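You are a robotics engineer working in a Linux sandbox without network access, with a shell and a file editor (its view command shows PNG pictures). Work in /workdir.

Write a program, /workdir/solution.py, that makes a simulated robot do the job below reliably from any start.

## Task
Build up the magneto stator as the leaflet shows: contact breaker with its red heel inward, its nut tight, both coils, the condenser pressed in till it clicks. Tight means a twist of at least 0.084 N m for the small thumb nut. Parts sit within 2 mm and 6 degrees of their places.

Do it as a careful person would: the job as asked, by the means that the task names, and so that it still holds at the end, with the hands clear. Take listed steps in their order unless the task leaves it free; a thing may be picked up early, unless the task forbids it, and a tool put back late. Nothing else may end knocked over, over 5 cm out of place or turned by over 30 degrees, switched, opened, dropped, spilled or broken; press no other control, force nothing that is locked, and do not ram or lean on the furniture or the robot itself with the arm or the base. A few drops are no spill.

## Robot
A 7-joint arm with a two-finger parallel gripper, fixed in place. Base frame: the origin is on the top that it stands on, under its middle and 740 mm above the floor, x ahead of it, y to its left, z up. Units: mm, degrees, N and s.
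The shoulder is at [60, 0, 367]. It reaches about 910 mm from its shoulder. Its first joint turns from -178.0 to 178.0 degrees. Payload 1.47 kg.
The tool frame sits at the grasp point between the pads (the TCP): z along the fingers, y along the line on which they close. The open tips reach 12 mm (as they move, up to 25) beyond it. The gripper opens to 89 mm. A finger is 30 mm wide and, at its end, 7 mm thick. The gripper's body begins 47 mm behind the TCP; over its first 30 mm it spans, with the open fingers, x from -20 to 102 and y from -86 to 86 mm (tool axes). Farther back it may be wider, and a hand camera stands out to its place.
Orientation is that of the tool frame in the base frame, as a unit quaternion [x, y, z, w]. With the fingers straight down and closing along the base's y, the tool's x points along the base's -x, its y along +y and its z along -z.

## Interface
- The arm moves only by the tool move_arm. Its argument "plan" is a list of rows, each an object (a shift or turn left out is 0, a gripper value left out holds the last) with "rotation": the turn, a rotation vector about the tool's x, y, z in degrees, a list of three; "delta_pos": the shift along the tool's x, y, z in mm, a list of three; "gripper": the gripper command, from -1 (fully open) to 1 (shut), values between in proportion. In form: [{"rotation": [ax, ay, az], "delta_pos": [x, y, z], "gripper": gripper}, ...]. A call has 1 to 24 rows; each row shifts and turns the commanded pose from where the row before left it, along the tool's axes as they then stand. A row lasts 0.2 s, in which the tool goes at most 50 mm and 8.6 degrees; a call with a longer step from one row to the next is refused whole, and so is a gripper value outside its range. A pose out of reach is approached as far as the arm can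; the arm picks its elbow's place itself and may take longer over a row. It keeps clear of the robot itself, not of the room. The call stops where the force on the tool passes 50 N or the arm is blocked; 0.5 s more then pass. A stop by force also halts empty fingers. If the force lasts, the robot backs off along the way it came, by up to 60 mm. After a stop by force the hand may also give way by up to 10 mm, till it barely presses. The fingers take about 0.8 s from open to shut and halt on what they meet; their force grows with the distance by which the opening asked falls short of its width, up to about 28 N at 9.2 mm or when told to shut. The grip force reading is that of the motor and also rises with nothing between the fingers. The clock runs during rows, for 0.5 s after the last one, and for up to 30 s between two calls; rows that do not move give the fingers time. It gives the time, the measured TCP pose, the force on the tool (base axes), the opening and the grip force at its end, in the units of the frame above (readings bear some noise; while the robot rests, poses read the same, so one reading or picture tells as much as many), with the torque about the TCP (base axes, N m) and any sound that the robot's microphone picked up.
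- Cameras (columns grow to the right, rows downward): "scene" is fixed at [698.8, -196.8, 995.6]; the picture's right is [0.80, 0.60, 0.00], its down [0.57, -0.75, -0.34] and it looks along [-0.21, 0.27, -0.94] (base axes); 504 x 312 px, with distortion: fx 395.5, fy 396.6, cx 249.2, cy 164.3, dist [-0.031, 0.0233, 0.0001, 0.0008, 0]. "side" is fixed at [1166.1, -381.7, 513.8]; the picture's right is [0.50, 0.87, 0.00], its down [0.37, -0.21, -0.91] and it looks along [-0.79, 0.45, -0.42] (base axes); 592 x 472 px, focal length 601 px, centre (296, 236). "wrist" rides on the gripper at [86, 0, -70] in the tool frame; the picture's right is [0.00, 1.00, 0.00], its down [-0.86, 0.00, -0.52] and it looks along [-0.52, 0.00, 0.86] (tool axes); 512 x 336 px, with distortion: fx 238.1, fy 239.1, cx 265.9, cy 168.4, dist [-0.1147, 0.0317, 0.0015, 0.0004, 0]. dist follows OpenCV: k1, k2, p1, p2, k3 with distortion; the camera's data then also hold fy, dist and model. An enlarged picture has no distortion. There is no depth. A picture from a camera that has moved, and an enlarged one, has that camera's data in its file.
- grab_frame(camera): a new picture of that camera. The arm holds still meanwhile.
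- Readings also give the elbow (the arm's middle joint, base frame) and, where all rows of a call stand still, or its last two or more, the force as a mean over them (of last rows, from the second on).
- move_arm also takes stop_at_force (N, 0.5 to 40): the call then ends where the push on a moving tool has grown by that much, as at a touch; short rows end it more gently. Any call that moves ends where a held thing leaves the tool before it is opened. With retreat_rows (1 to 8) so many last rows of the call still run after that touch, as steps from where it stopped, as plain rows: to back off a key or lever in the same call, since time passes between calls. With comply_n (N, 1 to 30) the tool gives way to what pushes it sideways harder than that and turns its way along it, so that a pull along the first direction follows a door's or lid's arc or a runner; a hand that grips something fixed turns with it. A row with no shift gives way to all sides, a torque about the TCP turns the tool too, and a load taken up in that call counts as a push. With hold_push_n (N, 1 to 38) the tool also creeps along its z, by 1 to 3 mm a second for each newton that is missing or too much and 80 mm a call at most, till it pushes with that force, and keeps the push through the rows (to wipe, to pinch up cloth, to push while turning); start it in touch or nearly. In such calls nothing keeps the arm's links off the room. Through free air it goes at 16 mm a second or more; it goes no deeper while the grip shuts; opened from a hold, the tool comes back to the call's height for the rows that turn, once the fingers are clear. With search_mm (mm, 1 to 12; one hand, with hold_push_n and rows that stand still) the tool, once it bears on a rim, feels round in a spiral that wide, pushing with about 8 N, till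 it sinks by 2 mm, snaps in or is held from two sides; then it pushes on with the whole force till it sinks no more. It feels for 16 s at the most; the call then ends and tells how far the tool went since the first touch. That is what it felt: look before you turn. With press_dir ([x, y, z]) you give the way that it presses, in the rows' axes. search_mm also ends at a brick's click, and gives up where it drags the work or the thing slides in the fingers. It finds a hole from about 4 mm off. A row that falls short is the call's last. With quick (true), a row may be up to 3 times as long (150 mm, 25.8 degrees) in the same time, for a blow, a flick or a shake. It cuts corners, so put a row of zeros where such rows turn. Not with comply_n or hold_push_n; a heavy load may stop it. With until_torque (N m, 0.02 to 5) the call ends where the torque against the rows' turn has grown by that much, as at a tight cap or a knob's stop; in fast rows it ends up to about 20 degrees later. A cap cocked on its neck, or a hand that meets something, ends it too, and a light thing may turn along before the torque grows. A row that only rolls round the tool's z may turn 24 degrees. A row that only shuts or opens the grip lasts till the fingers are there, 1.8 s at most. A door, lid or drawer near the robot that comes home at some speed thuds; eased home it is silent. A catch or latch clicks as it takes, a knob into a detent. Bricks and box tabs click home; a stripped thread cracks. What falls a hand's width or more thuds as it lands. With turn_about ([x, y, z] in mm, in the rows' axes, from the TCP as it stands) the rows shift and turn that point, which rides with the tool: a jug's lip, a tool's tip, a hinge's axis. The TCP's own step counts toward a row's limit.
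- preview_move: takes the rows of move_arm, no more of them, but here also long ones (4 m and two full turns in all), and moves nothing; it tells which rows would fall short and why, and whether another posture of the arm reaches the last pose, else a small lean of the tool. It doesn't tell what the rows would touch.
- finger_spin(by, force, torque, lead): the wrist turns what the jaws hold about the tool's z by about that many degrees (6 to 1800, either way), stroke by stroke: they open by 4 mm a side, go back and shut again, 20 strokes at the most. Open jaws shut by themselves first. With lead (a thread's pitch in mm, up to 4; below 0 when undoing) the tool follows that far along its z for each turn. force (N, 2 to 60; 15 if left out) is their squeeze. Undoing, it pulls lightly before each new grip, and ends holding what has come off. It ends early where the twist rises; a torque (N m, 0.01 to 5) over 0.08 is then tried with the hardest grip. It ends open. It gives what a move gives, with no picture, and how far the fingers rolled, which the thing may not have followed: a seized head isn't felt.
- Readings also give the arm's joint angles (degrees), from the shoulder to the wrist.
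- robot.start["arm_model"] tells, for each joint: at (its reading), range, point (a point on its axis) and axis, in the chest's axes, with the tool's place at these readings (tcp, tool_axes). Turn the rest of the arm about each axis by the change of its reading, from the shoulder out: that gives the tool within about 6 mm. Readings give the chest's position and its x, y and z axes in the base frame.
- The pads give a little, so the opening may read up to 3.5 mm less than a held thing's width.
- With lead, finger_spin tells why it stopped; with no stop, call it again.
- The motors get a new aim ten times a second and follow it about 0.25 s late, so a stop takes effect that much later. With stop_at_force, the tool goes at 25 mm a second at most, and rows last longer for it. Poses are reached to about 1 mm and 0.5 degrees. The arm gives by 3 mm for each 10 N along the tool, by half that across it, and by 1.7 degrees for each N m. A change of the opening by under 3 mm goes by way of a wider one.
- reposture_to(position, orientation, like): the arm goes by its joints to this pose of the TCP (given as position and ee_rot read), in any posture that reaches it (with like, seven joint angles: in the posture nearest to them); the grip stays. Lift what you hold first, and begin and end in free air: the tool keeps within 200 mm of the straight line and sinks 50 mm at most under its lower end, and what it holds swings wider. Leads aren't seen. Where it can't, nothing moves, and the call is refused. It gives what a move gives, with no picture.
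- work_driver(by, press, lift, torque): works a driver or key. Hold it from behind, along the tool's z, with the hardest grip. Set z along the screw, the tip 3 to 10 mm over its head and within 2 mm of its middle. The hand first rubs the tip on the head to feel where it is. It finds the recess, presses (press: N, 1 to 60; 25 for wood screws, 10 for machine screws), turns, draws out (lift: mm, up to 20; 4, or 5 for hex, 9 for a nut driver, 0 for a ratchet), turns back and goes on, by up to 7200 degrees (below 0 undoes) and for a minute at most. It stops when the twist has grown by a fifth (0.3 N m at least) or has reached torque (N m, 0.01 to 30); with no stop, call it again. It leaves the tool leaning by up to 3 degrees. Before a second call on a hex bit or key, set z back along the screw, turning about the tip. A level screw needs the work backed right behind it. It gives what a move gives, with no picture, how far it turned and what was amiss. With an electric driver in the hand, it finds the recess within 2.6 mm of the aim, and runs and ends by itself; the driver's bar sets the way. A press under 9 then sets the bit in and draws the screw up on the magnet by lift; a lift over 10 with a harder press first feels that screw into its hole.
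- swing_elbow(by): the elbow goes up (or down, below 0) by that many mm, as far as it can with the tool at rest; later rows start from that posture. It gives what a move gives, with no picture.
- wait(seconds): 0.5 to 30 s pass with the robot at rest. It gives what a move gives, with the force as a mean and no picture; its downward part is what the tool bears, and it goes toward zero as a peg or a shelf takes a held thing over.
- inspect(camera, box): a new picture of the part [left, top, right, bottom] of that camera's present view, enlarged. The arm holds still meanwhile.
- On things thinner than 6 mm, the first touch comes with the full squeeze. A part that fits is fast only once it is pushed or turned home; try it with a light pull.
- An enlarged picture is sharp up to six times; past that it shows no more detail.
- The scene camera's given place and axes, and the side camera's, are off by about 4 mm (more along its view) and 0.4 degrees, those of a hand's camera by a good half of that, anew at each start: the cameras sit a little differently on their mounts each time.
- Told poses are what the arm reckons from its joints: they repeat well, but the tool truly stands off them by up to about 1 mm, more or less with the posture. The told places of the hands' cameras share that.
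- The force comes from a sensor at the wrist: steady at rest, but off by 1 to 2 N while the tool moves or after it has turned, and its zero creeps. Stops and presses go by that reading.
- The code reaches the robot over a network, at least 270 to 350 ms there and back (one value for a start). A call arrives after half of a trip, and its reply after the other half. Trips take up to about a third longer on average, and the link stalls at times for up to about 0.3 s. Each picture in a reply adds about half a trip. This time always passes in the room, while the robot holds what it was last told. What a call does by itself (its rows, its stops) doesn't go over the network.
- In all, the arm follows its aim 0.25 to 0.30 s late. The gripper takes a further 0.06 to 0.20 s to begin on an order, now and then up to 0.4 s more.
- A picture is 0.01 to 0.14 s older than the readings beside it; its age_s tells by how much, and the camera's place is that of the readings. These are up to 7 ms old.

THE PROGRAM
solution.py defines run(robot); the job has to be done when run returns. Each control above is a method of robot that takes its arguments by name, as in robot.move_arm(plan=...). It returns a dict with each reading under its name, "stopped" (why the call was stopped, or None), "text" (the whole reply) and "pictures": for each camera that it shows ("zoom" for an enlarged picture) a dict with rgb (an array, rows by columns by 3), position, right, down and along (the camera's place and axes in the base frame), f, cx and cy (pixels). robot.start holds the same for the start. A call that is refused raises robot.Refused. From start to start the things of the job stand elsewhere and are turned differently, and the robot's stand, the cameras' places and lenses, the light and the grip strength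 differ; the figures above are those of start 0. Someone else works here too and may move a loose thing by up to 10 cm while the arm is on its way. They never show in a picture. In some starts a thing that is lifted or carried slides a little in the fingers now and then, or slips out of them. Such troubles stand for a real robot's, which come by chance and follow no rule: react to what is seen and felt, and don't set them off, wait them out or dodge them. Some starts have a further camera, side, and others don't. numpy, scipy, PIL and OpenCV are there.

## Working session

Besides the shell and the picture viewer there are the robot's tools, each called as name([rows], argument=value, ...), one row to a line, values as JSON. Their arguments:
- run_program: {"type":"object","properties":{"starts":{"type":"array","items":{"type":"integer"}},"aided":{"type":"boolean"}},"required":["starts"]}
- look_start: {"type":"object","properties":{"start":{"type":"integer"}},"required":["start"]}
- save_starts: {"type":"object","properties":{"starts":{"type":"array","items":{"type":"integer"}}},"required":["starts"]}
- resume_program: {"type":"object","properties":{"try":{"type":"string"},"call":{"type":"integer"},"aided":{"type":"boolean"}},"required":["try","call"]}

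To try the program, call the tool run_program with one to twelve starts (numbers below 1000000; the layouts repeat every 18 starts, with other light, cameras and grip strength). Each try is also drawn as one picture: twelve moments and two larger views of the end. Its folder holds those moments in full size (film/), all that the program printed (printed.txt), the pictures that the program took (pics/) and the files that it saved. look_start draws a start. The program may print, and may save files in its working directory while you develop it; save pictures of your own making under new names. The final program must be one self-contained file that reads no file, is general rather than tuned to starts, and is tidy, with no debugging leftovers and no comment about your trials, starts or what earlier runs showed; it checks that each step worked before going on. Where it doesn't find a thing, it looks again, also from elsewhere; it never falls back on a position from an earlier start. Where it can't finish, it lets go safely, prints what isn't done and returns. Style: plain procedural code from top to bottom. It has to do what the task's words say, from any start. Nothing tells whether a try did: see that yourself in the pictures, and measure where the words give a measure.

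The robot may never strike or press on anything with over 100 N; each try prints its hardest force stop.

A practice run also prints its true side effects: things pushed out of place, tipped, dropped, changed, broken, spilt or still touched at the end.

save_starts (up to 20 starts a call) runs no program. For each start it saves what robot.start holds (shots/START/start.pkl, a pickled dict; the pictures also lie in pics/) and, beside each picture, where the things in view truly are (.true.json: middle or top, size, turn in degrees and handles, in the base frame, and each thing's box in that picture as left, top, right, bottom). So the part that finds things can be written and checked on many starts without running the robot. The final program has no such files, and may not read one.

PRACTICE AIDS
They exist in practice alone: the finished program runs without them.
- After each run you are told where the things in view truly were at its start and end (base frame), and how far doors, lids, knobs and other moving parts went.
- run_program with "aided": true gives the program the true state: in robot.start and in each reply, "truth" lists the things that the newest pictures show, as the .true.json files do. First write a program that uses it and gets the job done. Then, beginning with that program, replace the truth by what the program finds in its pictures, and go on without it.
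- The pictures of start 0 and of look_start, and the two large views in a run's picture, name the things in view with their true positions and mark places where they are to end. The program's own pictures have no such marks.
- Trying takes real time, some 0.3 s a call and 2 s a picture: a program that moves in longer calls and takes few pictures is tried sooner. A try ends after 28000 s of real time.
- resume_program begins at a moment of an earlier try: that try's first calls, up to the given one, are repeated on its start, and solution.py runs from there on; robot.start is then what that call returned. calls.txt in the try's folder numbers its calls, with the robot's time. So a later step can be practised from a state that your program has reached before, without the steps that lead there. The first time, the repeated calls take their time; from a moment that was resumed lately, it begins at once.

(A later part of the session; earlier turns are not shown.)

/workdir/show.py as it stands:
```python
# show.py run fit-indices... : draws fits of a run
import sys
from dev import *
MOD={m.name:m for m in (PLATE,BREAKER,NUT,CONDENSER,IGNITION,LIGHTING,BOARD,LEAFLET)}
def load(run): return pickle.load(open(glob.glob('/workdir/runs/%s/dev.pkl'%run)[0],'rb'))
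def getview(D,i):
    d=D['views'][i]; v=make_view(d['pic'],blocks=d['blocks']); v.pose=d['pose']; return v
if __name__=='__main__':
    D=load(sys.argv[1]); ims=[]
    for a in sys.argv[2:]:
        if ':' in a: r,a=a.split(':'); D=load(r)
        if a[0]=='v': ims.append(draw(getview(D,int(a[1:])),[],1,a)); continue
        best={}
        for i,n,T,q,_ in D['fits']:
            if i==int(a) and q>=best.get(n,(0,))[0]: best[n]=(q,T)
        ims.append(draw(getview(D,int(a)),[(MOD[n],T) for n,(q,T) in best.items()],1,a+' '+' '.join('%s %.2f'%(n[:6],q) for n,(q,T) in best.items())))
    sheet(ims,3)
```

```bash
cd /workdir/runs; for s in 0 2 5 8 13 14; do echo == $s; wc -l 010_start$s/dev.txt; tail -1 010_start$s/dev.txt; ls 010_start$s | tr '\n' ' '; done; echo; grep -v '^  >' 010_start2/dev.txt | cut -c1-170 | head -190
```

```text
== 0
212 010_start0/dev.txt
cpu 14.5 wall 491
calls.txt dev.pkl dev.txt film film.png pics printed.txt solution.py == 2
331 010_start2/dev.txt
cpu 17.8 wall 709
calls.txt dev.pkl dev.txt film film.png pics printed.txt solution.py == 5
321 010_start5/dev.txt
cpu 20.1 wall 709
calls.txt dev.pkl dev.txt film film.png pics printed.txt solution.py == 8
149 010_start8/dev.txt
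cpu 10.2 wall 585
calls.txt dev.pkl dev.txt film film.png pics printed.txt solution.py == 13
355 010_start13/dev.txt
cpu 21.6 wall 653
calls.txt dev.pkl dev.txt film film.png pics printed.txt solution.py == 14
13639 010_start14/dev.txt
cpu 32.6 wall 11746
calls.txt dev.pkl dev.txt film film.png pics printed.txt solution.py 
[v3] spot stator plate 25 0.83 [ 0.28 -1.61  0.99 -0.11 -0.83  2.15]
[v3] leaflet 0.99 [489.39 430.87   0.99   0.     0.    -9.84]
[v5] board contact breaker 0.78 [240.61 214.3   26.93  -0.01  -0.04   1.52]
[v5] board thumb nut 0.66 [248.7  291.29  20.     0.03  -0.05 175.31]
[v5] board condenser 0.78 [671.9  228.54  19.94   0.08   0.22 174.69]
[v5] board ignition coil 0.66 [ 152.46  249.5    20.09   -0.1    -0.03 -157.21]
[v5] board lighting coil 0.52 [709.29 310.15  20.06   0.17  -0.12  87.15]
[v8] mount [ 0.74  0.81 -1.32 -0.06 -0.03 -0.05] 0.63
[v8] grip contact breaker 0.13 0.00 [  50.71   12.96    0.    165.08   -0.01    1.96 -130.8 ]
[v9] spot thumb nut 22 0.81 [ 3.3  -5.3  -0.25  0.04 -0.04  1.1 ]
[v9] spot contact breaker 25 0.91 [ 2.69 -4.77  0.12  0.06 -0.09  0.45]
[v10] spot contact breaker 3 0.93 [0.15 0.08 0.09 0.05 0.29 0.14]
[v10] grip contact breaker 0.01 0.00 [  49.64   12.76    0.    165.4    -0.01    1.84 -132.45]
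[v11] held contact breaker 0.84 [ 0.36  0.16 -0.19  0.19  0.18  0.03] 0.77 [ 3.23  0.25 -2.87  0.45 -1.62  0.17]
[v12] held contact breaker 0.82 [ 0.17  0.43 -0.24 -0.13 -0.21 -0.07] 0.74 [ 2.73  0.57 -2.62  0.44 -1.97  0.08]
[v13] held contact breaker 0.92 [-1.41 -2.01  0.18  0.12 -0.04  0.07] 0.92 [-1.53 -2.01  0.29  0.13  0.03  0.07]
[v14] spot stator plate 20 0.81 [-0.22  0.14  1.    0.16  0.01 -0.17]
[v15] held contact breaker 0.92 [-0.29 -0.06  0.05  0.13  0.2   0.12] 0.91 [-0.1  -0.03 -0.13  0.36 -0.33  0.12]
[v16] spot stator plate 4 0.74 [ 0.05 -0.22  0.06  0.06  0.05  0.07]
[v16] AL 22.00 [ 0.33 -0.59 21.76] [-0.2, 0.1, -0.1]
[v16] AL 21.00 [ 0.32  0.62 20.76] [0.0, 0.0, 0.0]
[v16] AL 20.00 [-0.77 -0.79 19.96] [-0.2, -0.1, -0.3]
[v16] AL 19.30 [ 0.32  0.72 18.46] [0.0, 0.2, -0.3]
[v16] AL 18.70 [ 0.43 -0.49 18.76] [0.1, 0.0, -0.4]
[v16] ST 17.70 [ 0.53 -0.39 17.76] [ 0.1 -0.2  0.5] [-0.44  0.37  0.  ] True
[v16] ST 16.70 [-0.77 -0.29 16.36] [-0.3  0.2  0.2] [-0.44  0.37  0.  ] True
[v16] ST 15.70 [-0.67 -0.49 15.26] [0.  0.  0.6] [-0.44  0.37  0.  ] True
[v16] ST 14.70 [-0.57 -0.09 14.46] [-0.2  0.1  0.2] [-0.44  0.37  0.  ] True
[v16] ST 13.70 [-0.57 -0.19 13.26] [-0.2  0.7  0.3] [-0.47  0.46  0.  ] True
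[v16] ST 12.70 [-0.34 -0.15 12.87] [0.2 0.5 0.5] [-0.47  0.46  0.  ] True
[v16] ST 9.70 [-0.52  0.25 10.26] [-0.1  0.8  0.5] [-0.48  0.56  0.  ] True
[v16] ST 6.70 [-0.62  0.14  6.96] [ 0.  -0.3  0.4] [-0.48  0.56  0.  ] True
[v16] ST 3.70 [-0.52  0.34  3.66] [0.1 0.  0.5] [-0.48  0.56  0.  ] True
[v16] ST 2.49 [-0.52  0.14  2.36] [-0.3  0.3  0.3] [-0.48  0.56  0.  ] True
[v17] spot stator plate 10 0.76 [0.   0.33 0.08 0.13 0.07 0.03]
[v18] seated contact breaker 0.76 [ 0.57  0.14 -0.26  0.03 -0.42 -0.63]
[v18] grip thumb nut 0.05 0.00 [ 56.12  17.59   0.   153.49  -0.     8.92  86.12]
[v19] spot thumb nut 25 0.74 [-0.86  0.19  0.03  0.03  0.01  1.04]
[v20] spot thumb nut 3 0.85 [ 0.05 -0.27  0.07 -0.18 -0.12  3.12]
[v20] grip thumb nut 0.00 0.00 [ 56.22  17.52   0.   153.59  -0.     8.89  86.23]
[v21] held thumb nut 0.77 [ 0.15  0.2   0.34 -1.63 -0.14  0.13] 0.78 [ 0.33  0.15  0.57 -1.76 -0.05  0.27]
[v22] held thumb nut 0.79 [-0.35  0.18  0.26 -0.16  0.08  0.12] 0.79 [-0.2   0.17  0.45 -0.17  0.16  0.26]
[v23] held thumb nut 0.82 [-0.35 -2.58 -0.3   0.19  0.07  0.06] 0.82 [-0.58 -2.56 -0.53  0.24  0.1   0.1 ]
[v24] spot stator plate 20 0.76 [-0.03  0.07 -1.18  0.05 -0.    0.08]
[v25] held thumb nut 0.81 [-0.35  0.33 -0.14 -0.12  0.05  0.05] 0.81 [-0.55  0.33 -0.32 -0.16  0.13  0.1 ]
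[v26] spot stator plate 4 0.71 [-0.26  0.02 -0.23  0.11  0.04 -0.01]
[v26] AL 12.00 [-0.35 -0.13 11.87] [0.1, -0.1, -0.3]
[v26] AL 11.00 [ 0.65 -0.03 10.97] [-0.2, -0.1, -0.3]
[v26] AL 10.00 [-0.65 -0.13  9.77] [0.0, 0.1, -0.1]
[v26] AL 9.30 [0.55 0.07 8.97] [0.5, 0.1, -0.5]
[v26] AL 8.70 [-0.05  0.17  8.47] [-0.3, 0.0, -0.3]
[v26] ST 7.70 [-0.05  0.17  8.57] [0.5 0.  0.1] [-0.1   0.03  0.  ] True
[v26] ST 6.70 [-0.05 -0.13  7.47] [0.4 0.3 0. ] [-0.1   0.03  0.  ] True
[v26] ST 5.70 [-0.25 -0.03  6.37] [0.3 0.1 0.1] [-0.1   0.03  0.  ] True
[v26] ST 5 [0.15 0.19 4.87] [ 0.7  1.2 -0.4] [-0.01  0.18  0.  ] False
[v27] nut 0.76 [ 0.67 -0.45  2.62  0.11 -0.18  0.01] False
[v28] nut 0.78 [ 0.72 -0.11  0.87  0.06  0.13 -0.21] False
[v29] nut 0.77 [ 0.88 -0.03  1.03  0.15  0.07 -0.01] True
[v30] spot stator plate 10 0.77 [ 0.5  -0.51  1.17  0.08  0.02 -0.14]
[v31] seated thumb nut 0.77 [ 0.36  0.23 -0.48  0.09  0.12 -0.07]
[v31] grip condenser 0.04 0.00 [20.48 57.01  0.   76.15  0.   46.85 80.48]
[v32] spot lighting coil 22 0.27 [-11.72 -19.     0.12  -0.09   0.02 134.89]
[v32] spot condenser 25 0.86 [ 0.04 -2.9  -0.02  0.05  0.01 -6.15]
[v33] spot condenser 3 0.87 [-0.5   0.12 -0.73 -0.23  0.1  16.85]
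[v33] grip condenser 0.00 0.00 [20.27 56.81  0.   76.66  0.   46.53 80.27]
[v34] held condenser 0.82 [-0.07  1.1   0.55 -0.12 -0.17 -0.  ] 0.84 [ 0.09  1.09  0.7  -0.15 -0.2   0.13]
[v35] held condenser 0.81 [-0.6   0.96  0.84  0.16  0.04 -0.1 ] 0.81 [-0.43  0.98  1.02  0.19  0.03 -0.2 ]
[v36] held condenser 0.19 [ 2.   -2.59 -0.   -0.96 -0.33  0.02] 0.76 [-0.03 -3.71 -1.24 -0.13 -0.27  0.4 ]
[v37] spot stator plate 20 0.72 [-0.34 -0.07 -0.86 -0.07  0.07  0.15]
[v38] held condenser 0.78 [-0.01  0.28 -0.39 -0.01 -0.01  0.17] 0.78 [-0.09  0.27 -0.47 -0.02 -0.03  0.38]
[v39] spot stator plate 4 0.71 [-0.13 -0.11 -0.04 -0.08  0.01  0.05]
[v39] AL 12.00 [-0.93  0.31 12.11] [0.0, 0.0, -0.2]
[v39] AL 11.00 [ 0.47  0.41 12.01] [0.0, -0.2, -0.1]
[v39] AL 10.00 [ 0.57 -0.39 10.61] [0.0, 0.1, -0.2]
[v39] AL 9.30 [ 0.57 -0.39  9.51] [0.0, -0.1, -0.1]
[v39] AL 8.70 [-0.63  0.51  9.41] [0.2, 0.1, -0.1]
[v39] ST 7.70 [-0.43 -0.39  8.11] [-0.3  0.2 -0.2] [-0.04 -0.32  0.  ] True
[v39] ST 6.70 [-0.73 -0.59  7.01] [-0.1  0.1  0. ] [-0.04 -0.32  0.  ] True
[v39] ST 5.70 [-0.63 -0.49  5.81] [-0.3  0.  -0.1] [-0.04 -0.32  0.  ] True
[v39] ST 4.70 [-0.43 -0.49  4.91] [-0.1 -0.2  0. ] [-0.04 -0.32  0.  ] True
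[v39] ST 3.70 [-0.63 -0.59  3.81] [ 0.1 -0.1 -0.1] [-0.04 -0.32  0.  ] True
[v39] ST 2.70 [-0.63 -0.69  3.81] [-0.1 -0.3 -0.2] [-0.04 -0.32  0.  ] True
[v39] ST 1.70 [-0.33 -0.59  2.41] [-0.3 -0.2  0.2] [-0.04 -0.32  0.  ] True
[v39] ST -1.30 [ 0.11 -0.5  -0.29] [-1.2 -0.5  2.9] [-0.19 -0.38  0.  ] True
[v39] ST -4.30 [ 0.11 -0.4  -0.29] [-4.  -1.5 11. ] [-0.59 -0.57  0.  ] True
[v39] ST -7.30 [ 0.17 -0.46 -0.29] [-6.  -2.6 16.2] [-0.99 -0.89  0.  ] True
[v40] spot stator plate 10 0.67 [ 0.11  0.35 -0.14 -0.09  0.06 -0.09]
[v41] seated condenser 0.66 [ 0.08  0.11 -0.02  0.05 -0.77  0.5 ]
[v41] grip ignition coil 16.16 8.00 [  71.62   13.24    0.    161.71   30.39   11.94 -161.29]
[v42] spot ignition coil 25 0.84 [-1.35  6.33 -0.23  0.01 -0.08 -0.08]
[v43] spot ignition coil 3 0.85 [-0.13 -0.28  0.   -0.07 -0.11  0.06]
[v43] grip ignition coil 24.21 24.00 [  60.12   18.9     0.    150.41   26.85   33.09 -168.07]
[v44] spot ignition coil 25 0.82 [-0.2   0.13 -0.05 -0.01 -0.03 -0.1 ]
[v45] spot ignition coil 3 0.81 [-0.04 -0.16 -0.04 -0.03 -0.1   0.15]
[v45] grip ignition coil 24.07 24.00 [  60.11   18.94    0.    150.36   26.79   33.1  -168.09]
[v46] held ignition coil 0.96 [-0.77  0.41  0.   -0.19 -1.17 -0.57] 0.96 [-0.4   0.41  0.74 -0.1  -2.26 -0.58]
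[v47] held ignition coil 0.67 [ 0.59 -0.6   0.31 -0.3  -0.24 -0.08] 0.68 [ 0.93 -0.59  1.01 -0.15 -1.13 -0.1 ]
[v48] held ignition coil 0.65 [ 2.09 -0.18  0.35  0.04  0.31 -0.13] 0.73 [ 3.15  0.06  2.48  0.53 -2.02  0.21]
[v49] spot stator plate 20 0.88 [ 0.56  0.58  0.44 -0.   -0.13  0.02]
[v50] held ignition coil 0.84 [ 0.48  0.05 -0.39  0.76 -0.58 -0.1 ] 0.81 [-0.29 -0.03 -1.87  0.34  1.13 -0.23]
[v51] spot stator plate 4 0.88 [-0.07 -0.38  0.06 -0.09 -0.08  0.01]
[v51] AL 18.50 [-0.   -0.03 19.3 ] [-0.3, 0.2, -0.6]
[v51] AL 17.50 [ 0.4   0.17 17.8 ] [0.1, -0.2, -1.2]
[v51] AL 16.50 [-0.7   0.07 16.6 ] [0.2, 0.0, -0.9]
[v51] AL 15.80 [ 0.5   0.17 16.2 ] [-0.1, -0.2, -1.0]
[v51] AL 15.20 [ 0.6   0.07 15.9 ] [0.0, -0.1, -0.8]
[v51] ST 14.20 [ 0.75 -0.02 14.72] [ 0.7 -0.1  0.1] [-0.46 -0.32  0.  ] True
[v51] ST 13.20 [ 0.71  0.39 13.95] [ 2.4 -0.1  0.5] [-0.16 -0.33  0.  ] True
[v51] ST 12.20 [ 0.5   0.27 12.7 ] [ 0.7  0.1 -0.1] [-0.07 -0.32  0.  ] True
[v51] ST 11.20 [ 0.5   0.27 12.4 ] [ 0.3  0.3 -0.2] [-0.07 -0.32  0.  ] True
[v51] ST 10.20 [ 0.5   0.37 11.  ] [ 0.1 -0.2  0. ] [-0.07 -0.32  0.  ] True
[v51] ST 9.20 [ 0.46  0.07 10.02] [1.8 0.  0.4] [ 0.15 -0.32  0.  ] True
[v51] ST 8.20 [0.6  0.37 8.5 ] [ 0.8  0.4 -0.5] [ 0.25 -0.27  0.  ] True
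[v51] ST 5.20 [0.5  0.17 6.3 ] [0.4 0.2 0. ] [ 0.25 -0.27  0.  ] True
[v51] ST 2.20 [0.6  0.17 3.5 ] [-0.3 -0.3  0.8] [ 0.25 -0.27  0.  ] True
[v51] ST 0 [0.86 0.15 3.27] [-2.3 -0.5  5. ] [-0.03 -0.33  0.  ] True
[v51] ST -3 [0.96 0.33 2.63] [-4.9 -1.1 11. ] [-0.43 -0.47  0.  ] True
[v51] ST -6 [1.03 0.43 2.25] [-3.2 -0.9 10.9] [-0.83 -0.58  0.  ] True
[v52] spot stator plate 10 0.87 [ 0.15  0.44 -0.26  0.09  0.07  0.03]
[v53] seated ignition coil 0.54 [ 1.65 -0.2   4.9  -0.19 -0.42 -0.23]
[v53] grip lighting coil 4.31 4.00 [ 24.41  75.28   0.    43.19   4.12  59.76 -64.76]
[v54] spot lighting coil 25 0.77 [-3.52  0.41 -0.24 -0.03 -0.12 -0.11]
[v55] spot lighting coil 3 0.76 [-0.21 -0.29 -0.05 -0.05 -0.03  0.02]
[v55] grip lighting coil 4.01 4.00 [ 24.16  74.4    0.    44.89   4.16  58.96 -65.  ]
[v56] held lighting coil 0.84 [-0.11 -1.34  0.23  0.13 -0.25 -0.04] 0.86 [ 0.46 -1.22  0.89  0.61 -0.74 -0.02]
[v57] held lighting coil 0.67 [ 0.17 -0.1   0.25 -0.1  -0.    0.1 ] 0.68 [ 0.46 -0.05  0.6   0.18 -0.3   0.08]
[v58] held lighting coil 0.76 [ 0.68  1.81 -0.73  0.89 -1.97 -0.24] 0.86 [-2.07  1.62 -3.9  -0.05  0.03 -0.13]
[v59] spot stator plate 20 0.77 [-0.07 -0.79 -0.27  0.05  0.01 -7.37]
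[v60] held lighting coil 0.88 [ 0.12 -0.    0.03  0.42 -0.02  0.14] 0.88 [ 0.15  0.    0.07  0.45 -0.04  0.14]
[v61] spot stator plate 4 0.43 [ 0.11  1.18  0.8  -0.11  0.08 11.12]
[v62] held lighting coil 0.93 [-0.13 -0.24  0.11 -0.05  0.14 -0.25] 0.92 [-0.09 -0.27  0.15 -0.16  0.12 -0.25]
[v63] spot stator plate 20 0.76 [-0.04 -0.43 -0.18 -0.1  -0.01  7.45]
[v64] held lighting coil 0.90 [-0.03  0.34  0.   -0.01 -0.05  0.16] 0.90 [-0.07  0.32 -0.04 -0.11 -0.02  0.16]
[v65] spot stator plate 4 0.66 [-0.06 -0.15  0.04 -0.12 -0.1  -0.22]
[v65] AL 18.50 [-0.48  0.25 18.56] [-0.1, 0.1, -1.1]
[v65] AL 17.50 [ 0.69  0.26 17.96] [0.3, -0.1, -0.7]
[v65] AL 16.50 [ 0.22  0.25 17.26] [-0.2, 0.0, -1.0]
[v65] AL 15.80 [ 0.39  0.26 16.56] [0.1, -0.1, -0.8]
[v65] AL 15.20 [-0.31 -0.54 15.86] [0.3, -0.3, -1.2]
[v65] ST 14.20 [-0.48  0.35 14.46] [-0.6  0.2  0.2] [-0.37 -0.34  0.  ] True
[v65] ST 13.20 [-0.41  0.26 14.16] [-0.3  0.4  0.3] [-0.37 -0.34  0.  ] True
[v65] ST 12.20 [-0.86 -0.02 12.76] [-0.1  0.2  0.1] [-0.37 -0.34  0.  ] True
[v65] ST 11.20 [-0.48  0.05 11.36] [-0.2  0.2 -0.1] [-0.37 -0.34  0.  ] True
[v65] ST 10.20 [-0.41 -0.04 10.96] [-0.5  0.3  0.2] [-0.37 -0.34  0.  ] True
[v65] ST 9.20 [-0.31 -0.04  9.66] [-0.2  0.5  0.5] [-0.37 -0.34  0.  ] True
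[v65] ST 8.20 [-0.41 -0.24  8.26] [-0.2 -0.2  0.2] [-0.37 -0.34  0.  ] True
[v65] ST 5.20 [-0.61 -0.04  5.86] [-0.2  0.5  0.3] [-0.37 -0.34  0.  ] True
[v65] ST 2.20 [-0.71 -0.24  2.96] [-0.3  0.   0. ] [-0.37 -0.34  0.  ] True
[v65] ST 0 [-0.38 -0.05  1.16] [-0.2  0.1  1. ] [-0.37 -0.34  0.  ] True
[v65] ST -1 [-0.36 -0.02  1.06] [-0.8  0.   3.7] [-0.47 -0.34  0.  ] True
[v65] ST -4 [-0.23  0.07  0.96] [-3.5 -1.5 10.2] [-0.87 -0.53  0.  ] True
[v65] ST -7 [-0.13  0.07  0.96] [-2.  -1.3  9.3] [-1.12 -0.69  0.  ] True
[v66] spot stator plate 10 0.57 [ 0.38  0.69  0.37  0.03 -0.26  0.24]
[v67] seated lighting coil 0.71 [ 0.6   0.14  0.86 -0.13 -0.49 -0.19]
cpu 17.8 wall 709
```

```bash
cd /workdir/runs; echo == 0; tail -32 010_start0/dev.txt | cut -c1-230; echo == 8; tail -22 010_start8/dev.txt | cut -c1-260; echo == 5; grep -v '^  >' 010_start5/dev.txt | grep -v ' AL ' | cut -c1-150 | tail -92
```

```text
== 0
  > move_a3 t328 p[475.2, -14.1, 71.7] F[0.1, -0.9, -0.1] Tz0.0 op17.7/28  
[v42] ST 2.70 [-0.48  0.    3.38] [ 0.4 -1.  -0.1] [-0.41  0.05  0.  ] True
  > move_a2 t329 p[475.2, -13.9, 70.8] F[-0.1, -0.5, 0.1] Tz0.0 op17.7/28  
[v42] ST 1.70 [-0.48  0.2   2.48] [ 0.2 -0.6  0.1] [-0.41  0.05  0.  ] True
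  > move_a3 t331 p[475.0, -14.3, 68.2] F[-0.7, -0.4, 2.4] Tz-0.01 op17.7/28  heard: snap
[v42] ST -1.30 [-0.68 -0.2  -0.12] [-0.4 -0.5  2.4] [-0.41  0.05  0.  ] True
  > move_a3 t332 p[475.0, -14.3, 68.2] F[-3.7, -1.2, 10.1] Tz-0.02 op17.7/28  
[v42] ST -4.30 [-0.63 -0.26 -0.12] [-3.4 -1.3 10.1] [-0.81 -0.11  0.  ] True
  > move_a3 t334 p[475.0, -14.3, 68.2] F[-5.9, -1.2, 15.2] Tz-0.01 op17.7/28  
[v42] ST -7.30 [-0.57 -0.22 -0.12] [-5.6 -1.3 15.2] [-1.21 -0.28  0.  ] True
  > move_a1 t335 p[475.0, -14.3, 68.2] F[1.3, -1.9, -0.4] Tz-0.02 op17.7/28  
  > move_a3 t337 p[474.5, -14.2, 67.9] F[0.0, 0.1, 0.0] Tz0.0 op23.6/0  
  > move_a3 t338 p[474.6, -14.5, 113.1] F[0.0, 0.2, -0.3] Tz-0.01 op23.6/0  
[v43] spot stator plate 10 0.71 [-0.09 -0.29 -0.2   0.05  0.08 -0.04]
[v44] seated condenser 0.86 [ 0.1  -0.09  0.04  0.09 -0.64 -0.27]
  > move_a3 t342 p[474.6, -14.3, 112.9] F[0.0, 0.4, -0.1] Tz-0.01 op59.7/0  
[v44] grip ignition coil 29.08 10.77 [ 48.07   8.03   0.   171.86  48.49  10.85 -67.8 ]
  > repost t344 p[212.3, 127.7, 104.3] F[0.3, 0.2, -0.6] Tz0.0 op59.7/0  
  > wait t345 p[212.7, 127.4, 105.4] F[0.0, -0.1, -0.1] Tz0.0 op59.7/0  
[v45] spot ignition coil 25 0.80 [  3.75 -11.32   0.19  -0.01  -0.14   0.47]
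[v46] spot ignition coil 3 0.81 [-0.2   0.13  0.26  0.02 -0.13 -0.12]
[v46] grip ignition coil 56.50 21.93 [ 41.55  11.34   0.   164.94  14.66  25.51 139.36]
  > repost t352 p[213.7, 141.0, 101.1] F[-0.2, 0.0, -0.2] Tz0.02 op59.7/0  
  > wait t353 p[213.7, 141.0, 101.1] F[-0.3, -0.2, -0.1] Tz0.01 op59.7/0  
[v47] spot ignition coil 25 0.81 [-0.62 -0.14 -0.13  0.02 -0.02 -0.07]
[v48] spot ignition coil 3 0.81 [-0.12 -0.21  0.04  0.06  0.01 -0.02]
[v48] grip ignition coil 54.51 21.93 [ 41.69  11.41   0.   164.84  14.85  25.53 139.41]
  > move_a3 t357 p[213.7, 140.9, 101.1] F[-0.2, 0.2, -0.2] Tz0.03 op31.5/0  
  > move_a1 t358 p[202.7, 136.6, 72.2] F[-0.2, 0.1, -0.2] Tz0.03 op31.5/0  
  > move_a5 t360 p[195.3, 133.7, 52.0] F[-0.2, -0.1, 1.3] Tz0.0 op31.5/0 stopped in row 5: the force on the tool changed by as much as was asked; the commanded pose now lies on the row's line, as far along as the tool got 
[v48] TROUBLE something is in the way of gripping the ignition coil
cpu 14.5 wall 491
== 8
  > finger t256 p[235.5, 421.1, 78.4] F[0.2, 0.2, -0.2] Tz0.0 op20.0/0  fingers rolled: 988.0 / strokes: 7
  > wait t258 p[235.5, 421.1, 78.4] F[0.3, 0.3, -0.1] Tz0.0 op20.0/0  
[v28] nut 0.80 [-0.76  0.19 -0.68 -0.08  0.07  0.05] False
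  > move_a1 t259 p[236.2, 420.6, 79.4] F[0.0, -0.1, -0.2] Tz0.0 op20.0/0  
  > finger t286 p[235.1, 421.5, 79.1] F[0.0, -0.2, 0.0] Tz0.0 op20.0/0 it turns too hard, or the strokes slip, at about 0.12 N m fingers rolled: 181.0 / strokes: 4
  > wait t288 p[235.1, 421.5, 79.1] F[0.0, -0.3, 0.1] Tz0.0 op20.0/0  
[v29] nut 0.81 [-0.8   0.15 -0.72 -0.    0.15  0.03] False
  > move_a1 t290 p[236.1, 420.7, 80.0] F[-0.1, -0.2, 0.1] Tz0.0 op20.0/0  
  > finger t343 p[235.1, 420.7, 79.9] F[-0.4, -1.4, 2.5] Tz0.0 op12.7/28 the arm has no room for the strokes fingers rolled: 310.0 / strokes: 7
  > wait t344 p[235.0, 420.7, 79.9] F[-0.5, -1.4, 2.5] Tz0.0 op12.7/28  
[v30] nut 0.80 [-1.14 -0.85 -0.99 -0.18 -0.08 -0.24] False
  > move_a1 t346 p[235.1, 420.8, 79.9] F[-2.6, -2.2, 2.6] Tz0.0 op12.7/27  
  > finger t365 p[235.2, 420.7, 79.6] F[-0.1, -1.2, 3.0] Tz0.0 op12.7/28 the arm has no room for the strokes fingers rolled: 0.0 / strokes: 3
  > wait t366 p[235.2, 420.7, 79.6] F[-0.8, -1.5, 2.9] Tz0.0 op12.7/29  
[v31] nut 0.78 [-0.88 -0.6  -0.81 -0.05 -0.08 -0.21] False
  > move_a1 t368 p[235.2, 420.7, 79.6] F[-2.5, -0.5, 2.7] Tz-0.01 op12.7/28  
  > finger t386 p[235.2, 420.7, 79.4] F[-0.6, -1.5, 2.7] Tz0.0 op12.7/27 the arm has no room for the strokes fingers rolled: 0.0 / strokes: 3
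  > wait t388 p[235.2, 420.7, 79.4] F[-0.7, -1.3, 2.6] Tz0.01 op12.7/28  
[v32] nut 0.81 [-1.11 -0.72 -1.14 -0.13 -0.09 -0.21] False
  > move_a3 t389 p[235.2, 420.7, 79.4] F[-0.6, -1.1, 2.7] Tz0.02 op12.7/28  out of reach, approached as far as the arm can: row 1 (row 1: the arm would meet the robot's body; short by 15.0 mm and 0.0 degrees)
[v32] TROUBLE reposture_to was refused: it found no way there; nothing moved
cpu 10.2 wall 585
== 5
[v27] seated contact breaker 0.80 [-0.3   0.    0.02 -0.06 -0.08 -0.67]
[v27] grip thumb nut 0.04 0.00 [ 39.79  15.93   0.   157.12  -0.01   6.95 159.8 ]
[v28] spot ignition coil 22 0.74 [ 0.01 -0.34  0.05 -0.01 -0.   -0.  ]
[v28] spot thumb nut 25 0.70 [-0.41  0.03 -0.14  0.07  0.06  5.41]
[v29] spot thumb nut 3 0.81 [-0.39 -0.33  0.27 -0.21  0.18  0.79]
[v29] grip thumb nut 0.01 0.00 [ 39.84  15.82   0.   157.28  -0.01   6.89 159.85]
[v30] held thumb nut 0.77 [-0.13 -0.68  0.63  1.53 -0.18  0.02] 0.78 [ 0.24 -0.63  1.06  1.7  -0.05  0.04]
[v31] held thumb nut 0.74 [ 0.33 -0.23  0.06  0.26  0.16  0.03] 0.74 [ 0.38 -0.22  0.13  0.28  0.22  0.04]
[v32] held thumb nut 0.83 [-1.09  2.34  0.07 -0.04  0.13 -0.07] 0.84 [-1.11  2.34  0.06 -0.05  0.14 -0.13]
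[v33] spot stator plate 20 0.78 [ 0.    0.01  0.65  0.1  -0.08  0.07]
[v34] held thumb nut 0.80 [-0.28 -0.14  0.28 -0.15 -0.12 -0.04] 0.81 [-0.15 -0.13  0.43 -0.15 -0.08 -0.09]
[v35] spot stator plate 4 0.77 [ 0.32 -0.45  0.18 -0.11 -0.1   0.16]
[v35] ST 7.70 [-0.45  0.19  8.34] [ 0.6 -0.2 -0.2] [-0.33  0.52  0.  ] True
[v35] ST 6.70 [-0.45  0.19  7.04] [ 0.3 -0.1 -0.1] [-0.33  0.52  0.  ] True
[v35] ST 5.70 [-0.35  0.19  6.14] [ 0.4 -0.3  0. ] [-0.33  0.52  0.  ] True
[v35] ST 5 [-0.42  0.19  5.94] [-0.6  0.   2.1] [-0.33  0.52  0.  ] True
[v35] ST 4 [-1.11 -0.21  3.64] [-0.5  0.4  0.5] [-0.33  0.52  0.  ] False
[v36] nut 0.81 [-0.2   0.25  1.14 -0.07  0.01 -0.39] False
[v37] nut 0.84 [-0.22  0.14 -0.55 -0.08  0.04  0.35] False
[v38] nut 0.83 [-0.7   0.7  -0.8   0.04  0.1   0.21] True
[v39] spot stator plate 10 0.79 [-0.77  0.21 -0.41  0.02  0.17 -0.4 ]
[v40] seated thumb nut 0.85 [ 0.19  0.32 -0.33 -0.12  0.21 -0.  ]
[v40] grip condenser 0.01 0.00 [ 17.58  59.86   0.    70.75  -0.01  49.39 107.58]
[v41] spot condenser 25 0.80 [ 6.42  8.25 -0.5   0.04  0.14 22.73]
[v42] spot condenser 3 0.86 [-0.09  0.32 -0.23 -0.4   0.18  2.58]
[v42] grip condenser 0.01 0.00 [ 18.11  62.01   0.    66.8   -0.01  51.19 108.12]
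[v43] spot condenser 25 0.74 [ 0.1   0.12 -0.4   0.05  0.18 26.54]
[v44] spot condenser 3 0.86 [-0.13 -0.07  0.48 -0.37  0.16  7.05]
[v44] grip condenser 0.00 0.00 [ 18.12  61.99   0.    66.81  -0.01  51.19 108.12]
[v45] held condenser 0.77 [ 0.   -1.54  0.02 -0.74 -0.62  0.24] 0.76 [ 0.03 -1.55  0.03 -0.76 -0.67  0.48]
[v46] held condenser 0.77 [ 0.27  0.43  0.74  0.1  -0.06  0.04] 0.77 [ 0.42  0.43  0.9   0.12 -0.04  0.04]
[v47] held condenser 0.74 [-0.22  2.07 -0.1   0.07  0.06 -0.23] 0.73 [-0.24  2.07 -0.12  0.05  0.05 -0.44]
[v48] spot stator plate 20 0.83 [-0.09  0.19  0.09 -0.15 -0.09  0.05]
[v49] held condenser 0.71 [-0.14 -0.45  0.01 -0.08 -0.06  0.  ] 0.71 [-0.15 -0.46  0.01 -0.08 -0.07  0.05]
[v50] spot stator plate 4 0.83 [ 0.15 -0.16  0.04 -0.09 -0.1  -0.02]
[v50] ST 7.70 [ 0.4  -0.14  7.87] [-0.1 -0.1  0. ] [-0.07  0.63  0.  ] True
[v50] ST 6.70 [ 0.1  -0.04  6.77] [ 0.   0.  -0.2] [-0.07  0.63  0.  ] True
[v50] ST 5.70 [ 0.1  -0.04  5.67] [-0.6 -0.1  0.6] [-0.07  0.63  0.  ] True
[v50] ST 4.70 [ 0.1  -0.04  5.57] [-1.6  0.   2.6] [-0.27  0.63  0.  ] True
[v50] ST 3.70 [-0.1  -0.04  5.37] [-2.6 -0.3  5.2] [-0.6   0.59  0.  ] True
[v50] ST 2.70 [-0.2  -0.14  5.17] [-2.7 -0.4  4.8] [-0.94  0.54  0.  ] True
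[v50] ST 1.70 [-1.1  -0.24  2.17] [ 0.2 -0.9  0.2] [-0.91  0.43  0.  ] True
[v50] ST -1.30 [-0.9  -0.14  0.57] [-0.6 -1.   2.8] [-0.99  0.3   0.  ] True
[v50] ST -4.30 [-0.97 -0.52 -0.42] [-4.3 -1.9  8.9] [-1.39  0.06  0.  ] True
[v50] ST -7.30 [-0.9  -0.54 -0.43] [-5.6 -1.1 12.9] [-1.79 -0.07  0.  ] True
[v51] spot stator plate 10 0.81 [-0.23  0.07 -0.02 -0.05 -0.1   0.07]
[v52] seated condenser 0.85 [-0.45 -0.26 -0.69 -0.01 -0.56  0.2 ]
[v52] grip ignition coil 0.55 0.00 [ 45.85  13.37   0.   166.04  -0.03   0.59 -55.14]
[v53] spot ignition coil 25 0.75 [ 0.39 -0.35  0.01  0.   -0.01 -0.13]
[v54] spot ignition coil 3 0.79 [ 0.01  0.05  0.16 -0.02  0.08  0.08]
[v54] grip ignition coil 0.02 0.00 [ 45.81  13.28   0.   166.13  -0.03   0.58 -55.12]
[v55] held ignition coil 0.90 [-0.49 -0.77 -0.05  0.07  0.24  0.14] 0.93 [-0.54 -0.76 -0.    0.1   0.27  0.14]
[v56] held ignition coil 0.89 [ 0.22  0.03 -0.01  0.06 -0.04 -0.02] 0.90 [ 0.39 -0.03 -0.17 -0.24 -0.14 -0.03]
[v57] held ignition coil 0.78 [-0.15 -0.22 -0.09  0.5  -0.02 -0.08] 0.78 [-0.1  -0.21 -0.14  0.52 -0.06 -0.08]
[v58] spot stator plate 20 0.65 [-0.05 -0.3  -0.42 -0.08  0.04 -0.12]
[v59] held ignition coil 0.80 [ 0.34  0.01  0.08 -0.33  0.04 -0.05] 0.81 [ 0.31 -0.03  0.11 -0.49  0.05 -0.05]
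[v60] spot stator plate 4 0.76 [   0.14   -0.18    0.26    0.14   -0.28 -179.67]
[v60] ST 14.20 [ 0.38  0.25 18.63] [ 0.1 -0.1  1. ] [-1.37 -0.54  0.  ] True
[v60] ST 13.20 [ 1.42  0.7  18.03] [0.4 0.  1.7] [-1.37 -0.54  0.  ] True
[v60] ST 12.20 [ 1.96  0.75 17.84] [0.7 0.4 1.9] [-1.29 -0.49  0.  ] True
[v60] ST 11.20 [ 2.34  0.75 17.54] [1.7 0.2 3.9] [-1.07 -0.47  0.  ] True
[v60] ST 10.20 [ 3.18  0.7  17.14] [2.3 0.4 4. ] [-0.79 -0.42  0.  ] True
[v60] ST 9.20 [ 4.58  1.22 16.55] [3.3 0.5 4.2] [-0.39 -0.35  0.  ] True
[v60] ST 8.20 [ 4.91  1.45 16.05] [3.7 0.6 5.3] [ 0.01 -0.28  0.  ] True
[v60] ST 7.20 [ 4.97  1.11 15.45] [3.2 0.3 5.6] [ 0.41 -0.24  0.  ] True
[v60] ST 6.20 [ 5.18  1.12 15.15] [2.5 0.4 6.4] [ 0.73 -0.19  0.  ] True
[v60] ST 5.20 [ 5.64  1.26 14.84] [ 0.2 -0.3 10. ] [ 0.73 -0.19  0.  ] True
[v60] ST 4.20 [ 5.85  1.17 14.84] [-0.1  0.8 12.3] [ 0.71 -0.09  0.  ] True
[v60] ST 3.20 [ 6.1   1.23 14.74] [-1.   1.2 14.4] [0.59 0.06 0.  ] True
[v61] spot stator plate 10 0.75 [  0.23  -0.5   -0.06  -0.22   0.29 179.67]
[v62] seated ignition coil 0.20 [-0.14 -0.38  3.99 -0.11  0.13  1.26]
[v62] grip lighting coil 0.16 0.00 [ 8.34 74.41  0.   44.38 -0.01 61.21 44.68]
[v63] spot lighting coil 25 0.62 [-0.82 -8.98 -0.04  0.04  0.04 -1.03]
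[v64] spot lighting coil 3 0.65 [0.05 0.17 0.25 0.09 0.08 0.1 ]
[v64] grip lighting coil 4.05 4.00 [ 9.7  72.2   0.   49.2  -3.54 55.91 48.88]
[v65] spot lighting coil 25 0.63 [-0.29 -0.01 -0.09  0.01  0.05 -0.12]
[v66] spot lighting coil 3 0.65 [ 0.27  0.14 -0.04  0.04  0.14  0.1 ]
[v66] grip lighting coil 4.01 4.00 [ 9.69 72.19  0.   49.25 -3.54 55.87 48.9 ]
[v67] held lighting coil 0.89 [ 0.14  0.69  0.1   0.58  0.26 -0.23] 0.89 [-0.08  0.78  0.35  0.92  0.45 -0.23]
[v68] held lighting coil 0.82 [-0.28  0.09  0.04  0.2   0.22 -0.07] 0.83 [-0.41  0.13  0.19  0.37  0.35 -0.07]
[v69] held lighting coil 0.85 [-0.17  0.96  0.18 -0.1  -0.16  0.26] 0.84 [-0.59  1.04  0.65  0.16  0.17  0.25]
[v70] spot stator plate 20 0.72 [  0.28  -0.19   0.72  -0.    -0.03 179.79]
[v71] held lighting coil 0.69 [-2.1  -1.99 -0.21  0.43  0.02 -0.08] 0.70 [-2.   -2.02 -0.35  0.31 -0.1  -0.1 ]
[v72] spot stator plate 20 0.64 [  -0.06   -0.45   -0.39    0.11   -0.53 -179.43]
[v73] held lighting coil 0.83 [ 1.59  1.79  0.26 -0.01  0.07 -0.04] 0.83 [ 1.31  1.85  0.58  0.18  0.3  -0.05]
[v74] spot stator plate 20 0.74 [  0.3   -0.82   0.39   0.01  -0.04 179.38]
[v75] held lighting coil 0.71 [-0.93 -2.    0.03 -0.09 -0.37  0.01] 0.72 [-1.   -1.99  0.11 -0.03 -0.32  0.01]
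[v76] spot stator plate 20 0.67 [  0.52  -0.66   0.05  -0.08   0.24 179.34]
[v77] held lighting coil 0.83 [ 1.13  2.22  0.07 -0.12  0.37  0.05] 0.81 [ 1.02  2.25  0.19 -0.05  0.46  0.06]
[v78] spot stator plate 20 0.72 [  0.41  -0.59   0.1    0.01   0.   179.39]
[v78] TROUBLE the plate does not stay put
cpu 20.1 wall 709
```

```bash
cd /workdir/runs; echo == 14; head -330 010_start14/dev.txt | grep -n -A200 'grip ignition' | cut -c1-220 | head -70
```

```text
== 14
```

```bash
cd /workdir/runs; grep -v '^  >' 010_start14/dev.txt | grep -v ' AL ' | head -75 | cut -c1-160; echo; sed -n '/seated contact/,$p' 010_start14/dev.txt | grep -n -i 'finger\|twist\|hard' | cut -c1-250 | head; for s in 0 2 5 8 13; do echo == $s; grep '> finger' 010_start$s/dev.txt | cut -c1-230; done
```

```text
[v3] spot stator plate 25 0.91 [  0.28   1.59   0.72   0.45   0.88 174.92]
[v3] leaflet 0.99 [ 583.4    -9.82    0.72   -0.     -0.   -127.08]
[v5] board contact breaker 0.78 [ 600.99  303.68   26.97    0.04   -0.1  -128.51]
[v5] board thumb nut 0.76 [654.78 248.36  20.    -0.03  -0.01  44.98]
[v5] board condenser 0.78 [371.08 -19.68  19.96   0.09   0.07  39.67]
[v5] board ignition coil 0.77 [717.6  343.67  20.02  -0.01   0.07 132.28]
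[v5] board lighting coil 0.76 [399.62  13.71  20.06  -0.09   0.02 119.03]
[v8] mount [-3.33 -1.12 -1.66  0.08 -0.05 -0.06] 0.30
[v8] grip contact breaker 1.09 0.00 [ 29.03  51.89   0.    86.69   0.    41.42 -22.45]
[v9] spot thumb nut 22 0.81 [ 1.14  7.43 -0.21 -0.07 -0.01  1.42]
[v9] spot contact breaker 25 0.88 [-7.12 -3.34  0.31  0.05 -0.09  0.47]
[v10] spot contact breaker 3 0.91 [0.17 0.08 0.02 0.01 0.22 0.31]
[v10] grip contact breaker 0.00 0.00 [ 29.55  52.78   0.    84.93   0.    42.3  -22.71]
[v11] held contact breaker 0.81 [ 0.1   0.17 -0.16  0.1   0.08  0.03] 0.81 [ 0.18  0.17 -0.24  0.12  0.02  0.02]
[v12] held contact breaker 0.79 [ 0.22  0.06 -0.24 -0.05 -0.26 -0.25] 0.79 [ 0.37  0.06 -0.37 -0.04 -0.39 -0.27]
[v13] held contact breaker 0.80 [-0.61 -0.2   0.09  0.01  0.14  0.19] 0.80 [ 1.7  -0.03 -2.02  0.2  -1.24  0.14]
[v14] spot stator plate 20 0.83 [ 0.14  0.34 -0.47 -0.    0.16  0.08]
[v15] held contact breaker 0.80 [ 0.22 -0.26 -0.01 -0.03 -0.02 -0.02] 0.80 [ 2.55 -0.12 -2.11  0.11 -1.52 -0.13]
[v16] spot stator plate 4 0.76 [-0.04 -0.1  -0.01  0.03  0.13 -0.02]
[v16] ST 17.70 [-0.41 -0.01 17.74] [0.2 0.  0.1] [ 0.16 -0.12  0.  ] True
[v16] ST 16.70 [-0.41 -0.11 16.64] [0.2 0.1 0. ] [ 0.16 -0.12  0.  ] True
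[v16] ST 15.70 [-0.61 -0.01 15.64] [-0.2 -0.2 -0.1] [ 0.16 -0.12  0.  ] True
[v16] ST 14.70 [-0.41 -0.01 14.54] [ 0.  -0.1  0.1] [ 0.16 -0.12  0.  ] True
[v16] ST 13.70 [-0.41  0.19 13.64] [ 0.  -0.1  0. ] [ 0.16 -0.12  0.  ] True
[v16] ST 12.70 [-0.41 -0.01 12.54] [0.  0.1 0.1] [ 0.16 -0.12  0.  ] True
[v16] ST 9.70 [-0.51 -0.01 10.14] [ 0.   0.  -0.1] [ 0.16 -0.12  0.  ] True
[v16] ST 6.70 [-0.31  0.09  6.64] [ 0.1 -0.2  0.3] [ 0.16 -0.12  0.  ] True
[v16] ST 3.70 [-0.11  0.09  3.64] [-0.2  0.1 -0.1] [ 0.16 -0.12  0.  ] True
[v16] ST 1.89 [-0.11  0.09  2.54] [ 0.1 -0.2  0.2] [ 0.16 -0.12  0.  ] True
[v16] ST 0.89 [-0.31  0.19  1.84] [-0.4 -0.2  1.1] [ 0.16 -0.12  0.  ] True
[v17] spot stator plate 10 0.81 [ 0.32  0.16  0.   -0.03  0.05 -0.  ]
[v18] seated contact breaker 0.79 [ 0.09 -0.11  0.25 -0.17 -0.1  -0.5 ]
[v18] grip thumb nut 0.06 0.00 [ 23.23  56.09   0.    78.     0.    45.92 -21.77]
[v19] spot thumb nut 25 0.84 [-0.01  0.14 -0.13 -0.05  0.07 -0.75]
[v20] spot thumb nut 3 0.86 [ 0.37  0.13  0.02  0.12 -0.11  7.28]
[v20] grip thumb nut 0.01 0.00 [ 23.24  56.19   0.    77.83   0.    45.99 -21.76]
[v21] held thumb nut 0.70 [-0.48 -0.67  0.37 -0.38  0.14  0.03] 0.70 [-0.05 -0.73  0.75 -0.58 -0.04  0.04]
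[v22] held thumb nut 0.30 [ 2.6   0.99 -0.3   0.68 -0.1  -0.01] 0.71 [ 0.35  1.1  -3.43  2.68  0.01 -0.14]
[v23] held thumb nut 0.77 [ 2.62  0.54  0.02 -0.13  0.   -0.08] 0.77 [ 2.78  0.56  0.23 -0.12  0.1  -0.18]
[v24] spot stator plate 20 0.78 [ 0.24 -0.32  0.96  0.11 -0.11  0.03]
[v25] held thumb nut 0.77 [ 0.41 -0.22  0.19  0.02 -0.14 -0.06] 0.77 [ 0.52 -0.2   0.32  0.04 -0.1  -0.14]
[v26] spot stator plate 4 0.74 [ 0.04 -0.08 -0.04 -0.03 -0.13  0.07]
[v26] ST 7.70 [0.59 0.19 8.36] [ 0.1 -0.5 -0.1] [0.32 0.09 0.  ] True
[v26] ST 6.70 [ 0.39 -0.11  6.96] [ 0.3 -0.6  0.1] [0.32 0.09 0.  ] True
[v26] ST 5.70 [ 0.29 -0.01  6.06] [ 0.2 -0.4 -0.1] [0.32 0.09 0.  ] True
[v26] ST 5 [ 0.49 -0.01  4.96] [ 0.2 -0.3  0.2] [0.32 0.09 0.  ] True
[v26] ST 5 [ 0.39 -0.01  4.96] [ 0.3 -0.5  0.2] [0.32 0.09 0.  ] True
[v26] ST 5 [ 0.39 -0.01  4.96] [ 0.3 -0.3 -0.1] [0.32 0.09 0.  ] True
[v26] ST 5 [ 0.39 -0.01  4.96] [ 0.2 -0.4  0.1] [0.32 0.09 0.  ] True
[v26] ST 5 [ 0.39 -0.01  4.96] [ 0.4 -0.5  0.2] [0.32 0.09 0.  ] True
[v26] ST 5 [ 0.39 -0.01  4.96] [ 0.4 -0.4  0.2] [0.32 0.09 0.  ] True
[v26] ST 5 [ 0.39 -0.01  4.96] [ 0.3 -0.3  0.1] [0.32 0.09 0.  ] True
[v26] ST 5 [0.35 0.07 4.96] [ 0.3 -0.3  0. ] [0.32 0.09 0.  ] True
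[v26] ST 5 [0.36 0.06 4.96] [ 0.3 -0.6  0.1] [0.32 0.09 0.  ] True
[v26] ST 5 [ 0.39 -0.01  4.96] [ 0.4 -0.6  0.1] [0.37 0.01 0.  ] True
[v26] ST 5 [ 0.39 -0.01  4.96] [ 0.4 -0.6  0.1] [ 0.42 -0.06  0.  ] True
[v26] ST 5 [ 0.39 -0.01  4.96] [ 0.3 -0.4  0.1] [ 0.42 -0.06  0.  ] True
[v26] ST 5 [0.36 0.06 4.96] [ 0.3 -0.5  0.2] [ 0.42 -0.06  0.  ] True
[v26] ST 5 [0.35 0.07 4.96] [ 0.2 -0.4  0.1] [ 0.42 -0.06  0.  ] True
[v26] ST 5 [0.35 0.07 4.96] [ 0.3 -0.3  0. ] [ 0.42 -0.06  0.  ] True
[v26] ST 5 [0.35 0.07 4.96] [ 0.3 -0.5  0. ] [ 0.42 -0.06  0.  ] True
[v26] ST 5 [ 0.39 -0.01  4.96] [ 0.4 -0.3  0.2] [ 0.42 -0.06  0.  ] True
[v26] ST 5 [ 0.39 -0.01  4.96] [ 0.2 -0.4  0. ] [ 0.42 -0.06  0.  ] True
[v26] ST 5 [ 0.39 -0.01  4.96] [ 0.2 -0.4  0.1] [ 0.42 -0.06  0.  ] True
[v26] ST 5 [ 0.39 -0.01  4.96] [ 0.4 -0.4  0.1] [ 0.42 -0.06  0.  ] True
[v26] ST 5 [0.35 0.07 4.96] [ 0.4 -0.3  0. ] [ 0.42 -0.06  0.  ] True
[v26] ST 5 [ 0.39 -0.01  4.96] [ 0.4 -0.4  0.2] [ 0.42 -0.06  0.  ] True
[v26] ST 5 [ 0.39 -0.01  4.96] [ 0.2 -0.4  0.2] [ 0.42 -0.06  0.  ] True
[v26] ST 5 [ 0.39 -0.01  4.96] [ 0.4 -0.4  0.1] [ 0.42 -0.06  0.  ] True
[v26] ST 5 [ 0.39 -0.01  4.96] [ 0.4 -0.5  0.2] [ 0.42 -0.06  0.  ] True
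[v26] ST 5 [0.35 0.07 4.96] [ 0.2 -0.4  0.1] [ 0.42 -0.06  0.  ] True
[v26] ST 5 [0.35 0.07 4.96] [ 0.2 -0.4  0.2] [ 0.42 -0.06  0.  ] True
[v26] ST 5 [0.35 0.07 4.96] [ 0.4 -0.5  0.1] [ 0.42 -0.06  0.  ] True
[v26] ST 5 [ 0.39 -0.01  4.96] [ 0.5 -0.5  0.2] [ 0.48 -0.12  0.  ] True
[v26] ST 5 [0.35 0.07 4.96] [ 0.3 -0.4  0.1] [ 0.48 -0.12  0.  ] True

13456:  > finger t7351 p[423.1, 188.3, 82.3] F[-0.7, 2.2, 1.2] Tz-0.01 op20.0/0  fingers rolled: 950.0 / strokes: 6
13460:  > finger t7424 p[422.8, 188.2, 79.8] F[-0.6, 2.1, 1.3] Tz0.0 op20.0/0  fingers rolled: 1080.0 / strokes: 7
13464:  > finger t7477 p[421.6, 188.4, 80.2] F[1.0, -2.2, -1.3] Tz0.0 op20.8/0  fingers rolled: 400.0 / strokes: 6
13468:  > finger t7515 p[422.8, 188.3, 79.9] F[0.8, -1.4, -0.9] Tz0.01 op20.0/0  fingers rolled: 400.0 / strokes: 4
13472:  > finger t7551 p[422.7, 188.1, 79.8] F[0.3, 0.0, 0.0] Tz0.01 op20.0/0  fingers rolled: 400.0 / strokes: 4
13476:  > finger t7586 p[422.4, 188.5, 79.9] F[0.1, 1.5, 1.2] Tz0.02 op20.0/0  fingers rolled: 400.0 / strokes: 3
== 0
  > finger t188 p[538.4, -24.3, 83.7] F[-0.1, -0.2, -0.3] Tz0.01 op19.9/0  fingers rolled: 1170.0 / strokes: 7
  > finger t277 p[539.3, -25.1, 81.0] F[-0.4, 0.0, 0.0] Tz0.0 op19.9/0 the twist at the wrist rose to the torque asked for fingers rolled: 990.0 / strokes: 9
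== 2
  > finger t191 p[478.9, 194.4, 80.9] F[1.3, 1.7, -0.7] Tz-0.01 op19.6/0  fingers rolled: 1190.0 / strokes: 7
  > finger t282 p[478.1, 194.4, 79.0] F[-0.7, -0.6, 0.3] Tz0.0 op20.0/0  fingers rolled: 1049.0 / strokes: 9
  > finger t298 p[478.5, 193.4, 80.0] F[-0.4, -0.6, 0.3] Tz0.0 op20.0/0 the twist at the wrist rose to the torque asked for fingers rolled: 17.0 / strokes: 2
== 5
  > finger t206 p[529.7, -16.7, 81.2] F[-0.1, 0.3, -0.6] Tz-0.01 op19.9/0  fingers rolled: 1110.0 / strokes: 7
  > finger t267 p[530.5, -17.2, 79.3] F[0.2, -0.1, -0.5] Tz0.01 op19.9/0  fingers rolled: 888.0 / strokes: 6
  > finger t302 p[530.3, -16.9, 79.6] F[0.0, -0.2, -0.5] Tz0.0 op19.9/0 the twist at the wrist rose to the torque asked for fingers rolled: 138.0 / strokes: 4
== 8
  > finger t184 p[235.2, 421.8, 81.1] F[-0.6, -0.9, 1.9] Tz0.0 op20.0/0  fingers rolled: 1060.0 / strokes: 7
  > finger t256 p[235.5, 421.1, 78.4] F[0.2, 0.2, -0.2] Tz0.0 op20.0/0  fingers rolled: 988.0 / strokes: 7
  > finger t286 p[235.1, 421.5, 79.1] F[0.0, -0.2, 0.0] Tz0.0 op20.0/0 it turns too hard, or the strokes slip, at about 0.12 N m fingers rolled: 181.0 / strokes: 4
  > finger t343 p[235.1, 420.7, 79.9] F[-0.4, -1.4, 2.5] Tz0.0 op12.7/28 the arm has no room for the strokes fingers rolled: 310.0 / strokes: 7
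  > finger t365 p[235.2, 420.7, 79.6] F[-0.1, -1.2, 3.0] Tz0.0 op12.7/28 the arm has no room for the strokes fingers rolled: 0.0 / strokes: 3
  > finger t386 p[235.2, 420.7, 79.4] F[-0.6, -1.5, 2.7] Tz0.0 op12.7/27 the arm has no room for the strokes fingers rolled: 0.0 / strokes: 3
== 13
  > finger t221 p[483.6, -26.3, 81.5] F[0.4, -0.2, 0.0] Tz0.0 op19.9/0  fingers rolled: 1200.0 / strokes: 7
  > finger t307 p[484.8, -26.4, 78.6] F[0.0, 0.0, 0.3] Tz0.0 op19.9/0 the twist at the wrist rose to the torque asked for fingers rolled: 953.0 / strokes: 9
```

```bash
cd /workdir; python3 show.py 010_start2 12 13 15 35 36 38 010_start5:58 60 62
```

```text
(no output)
```

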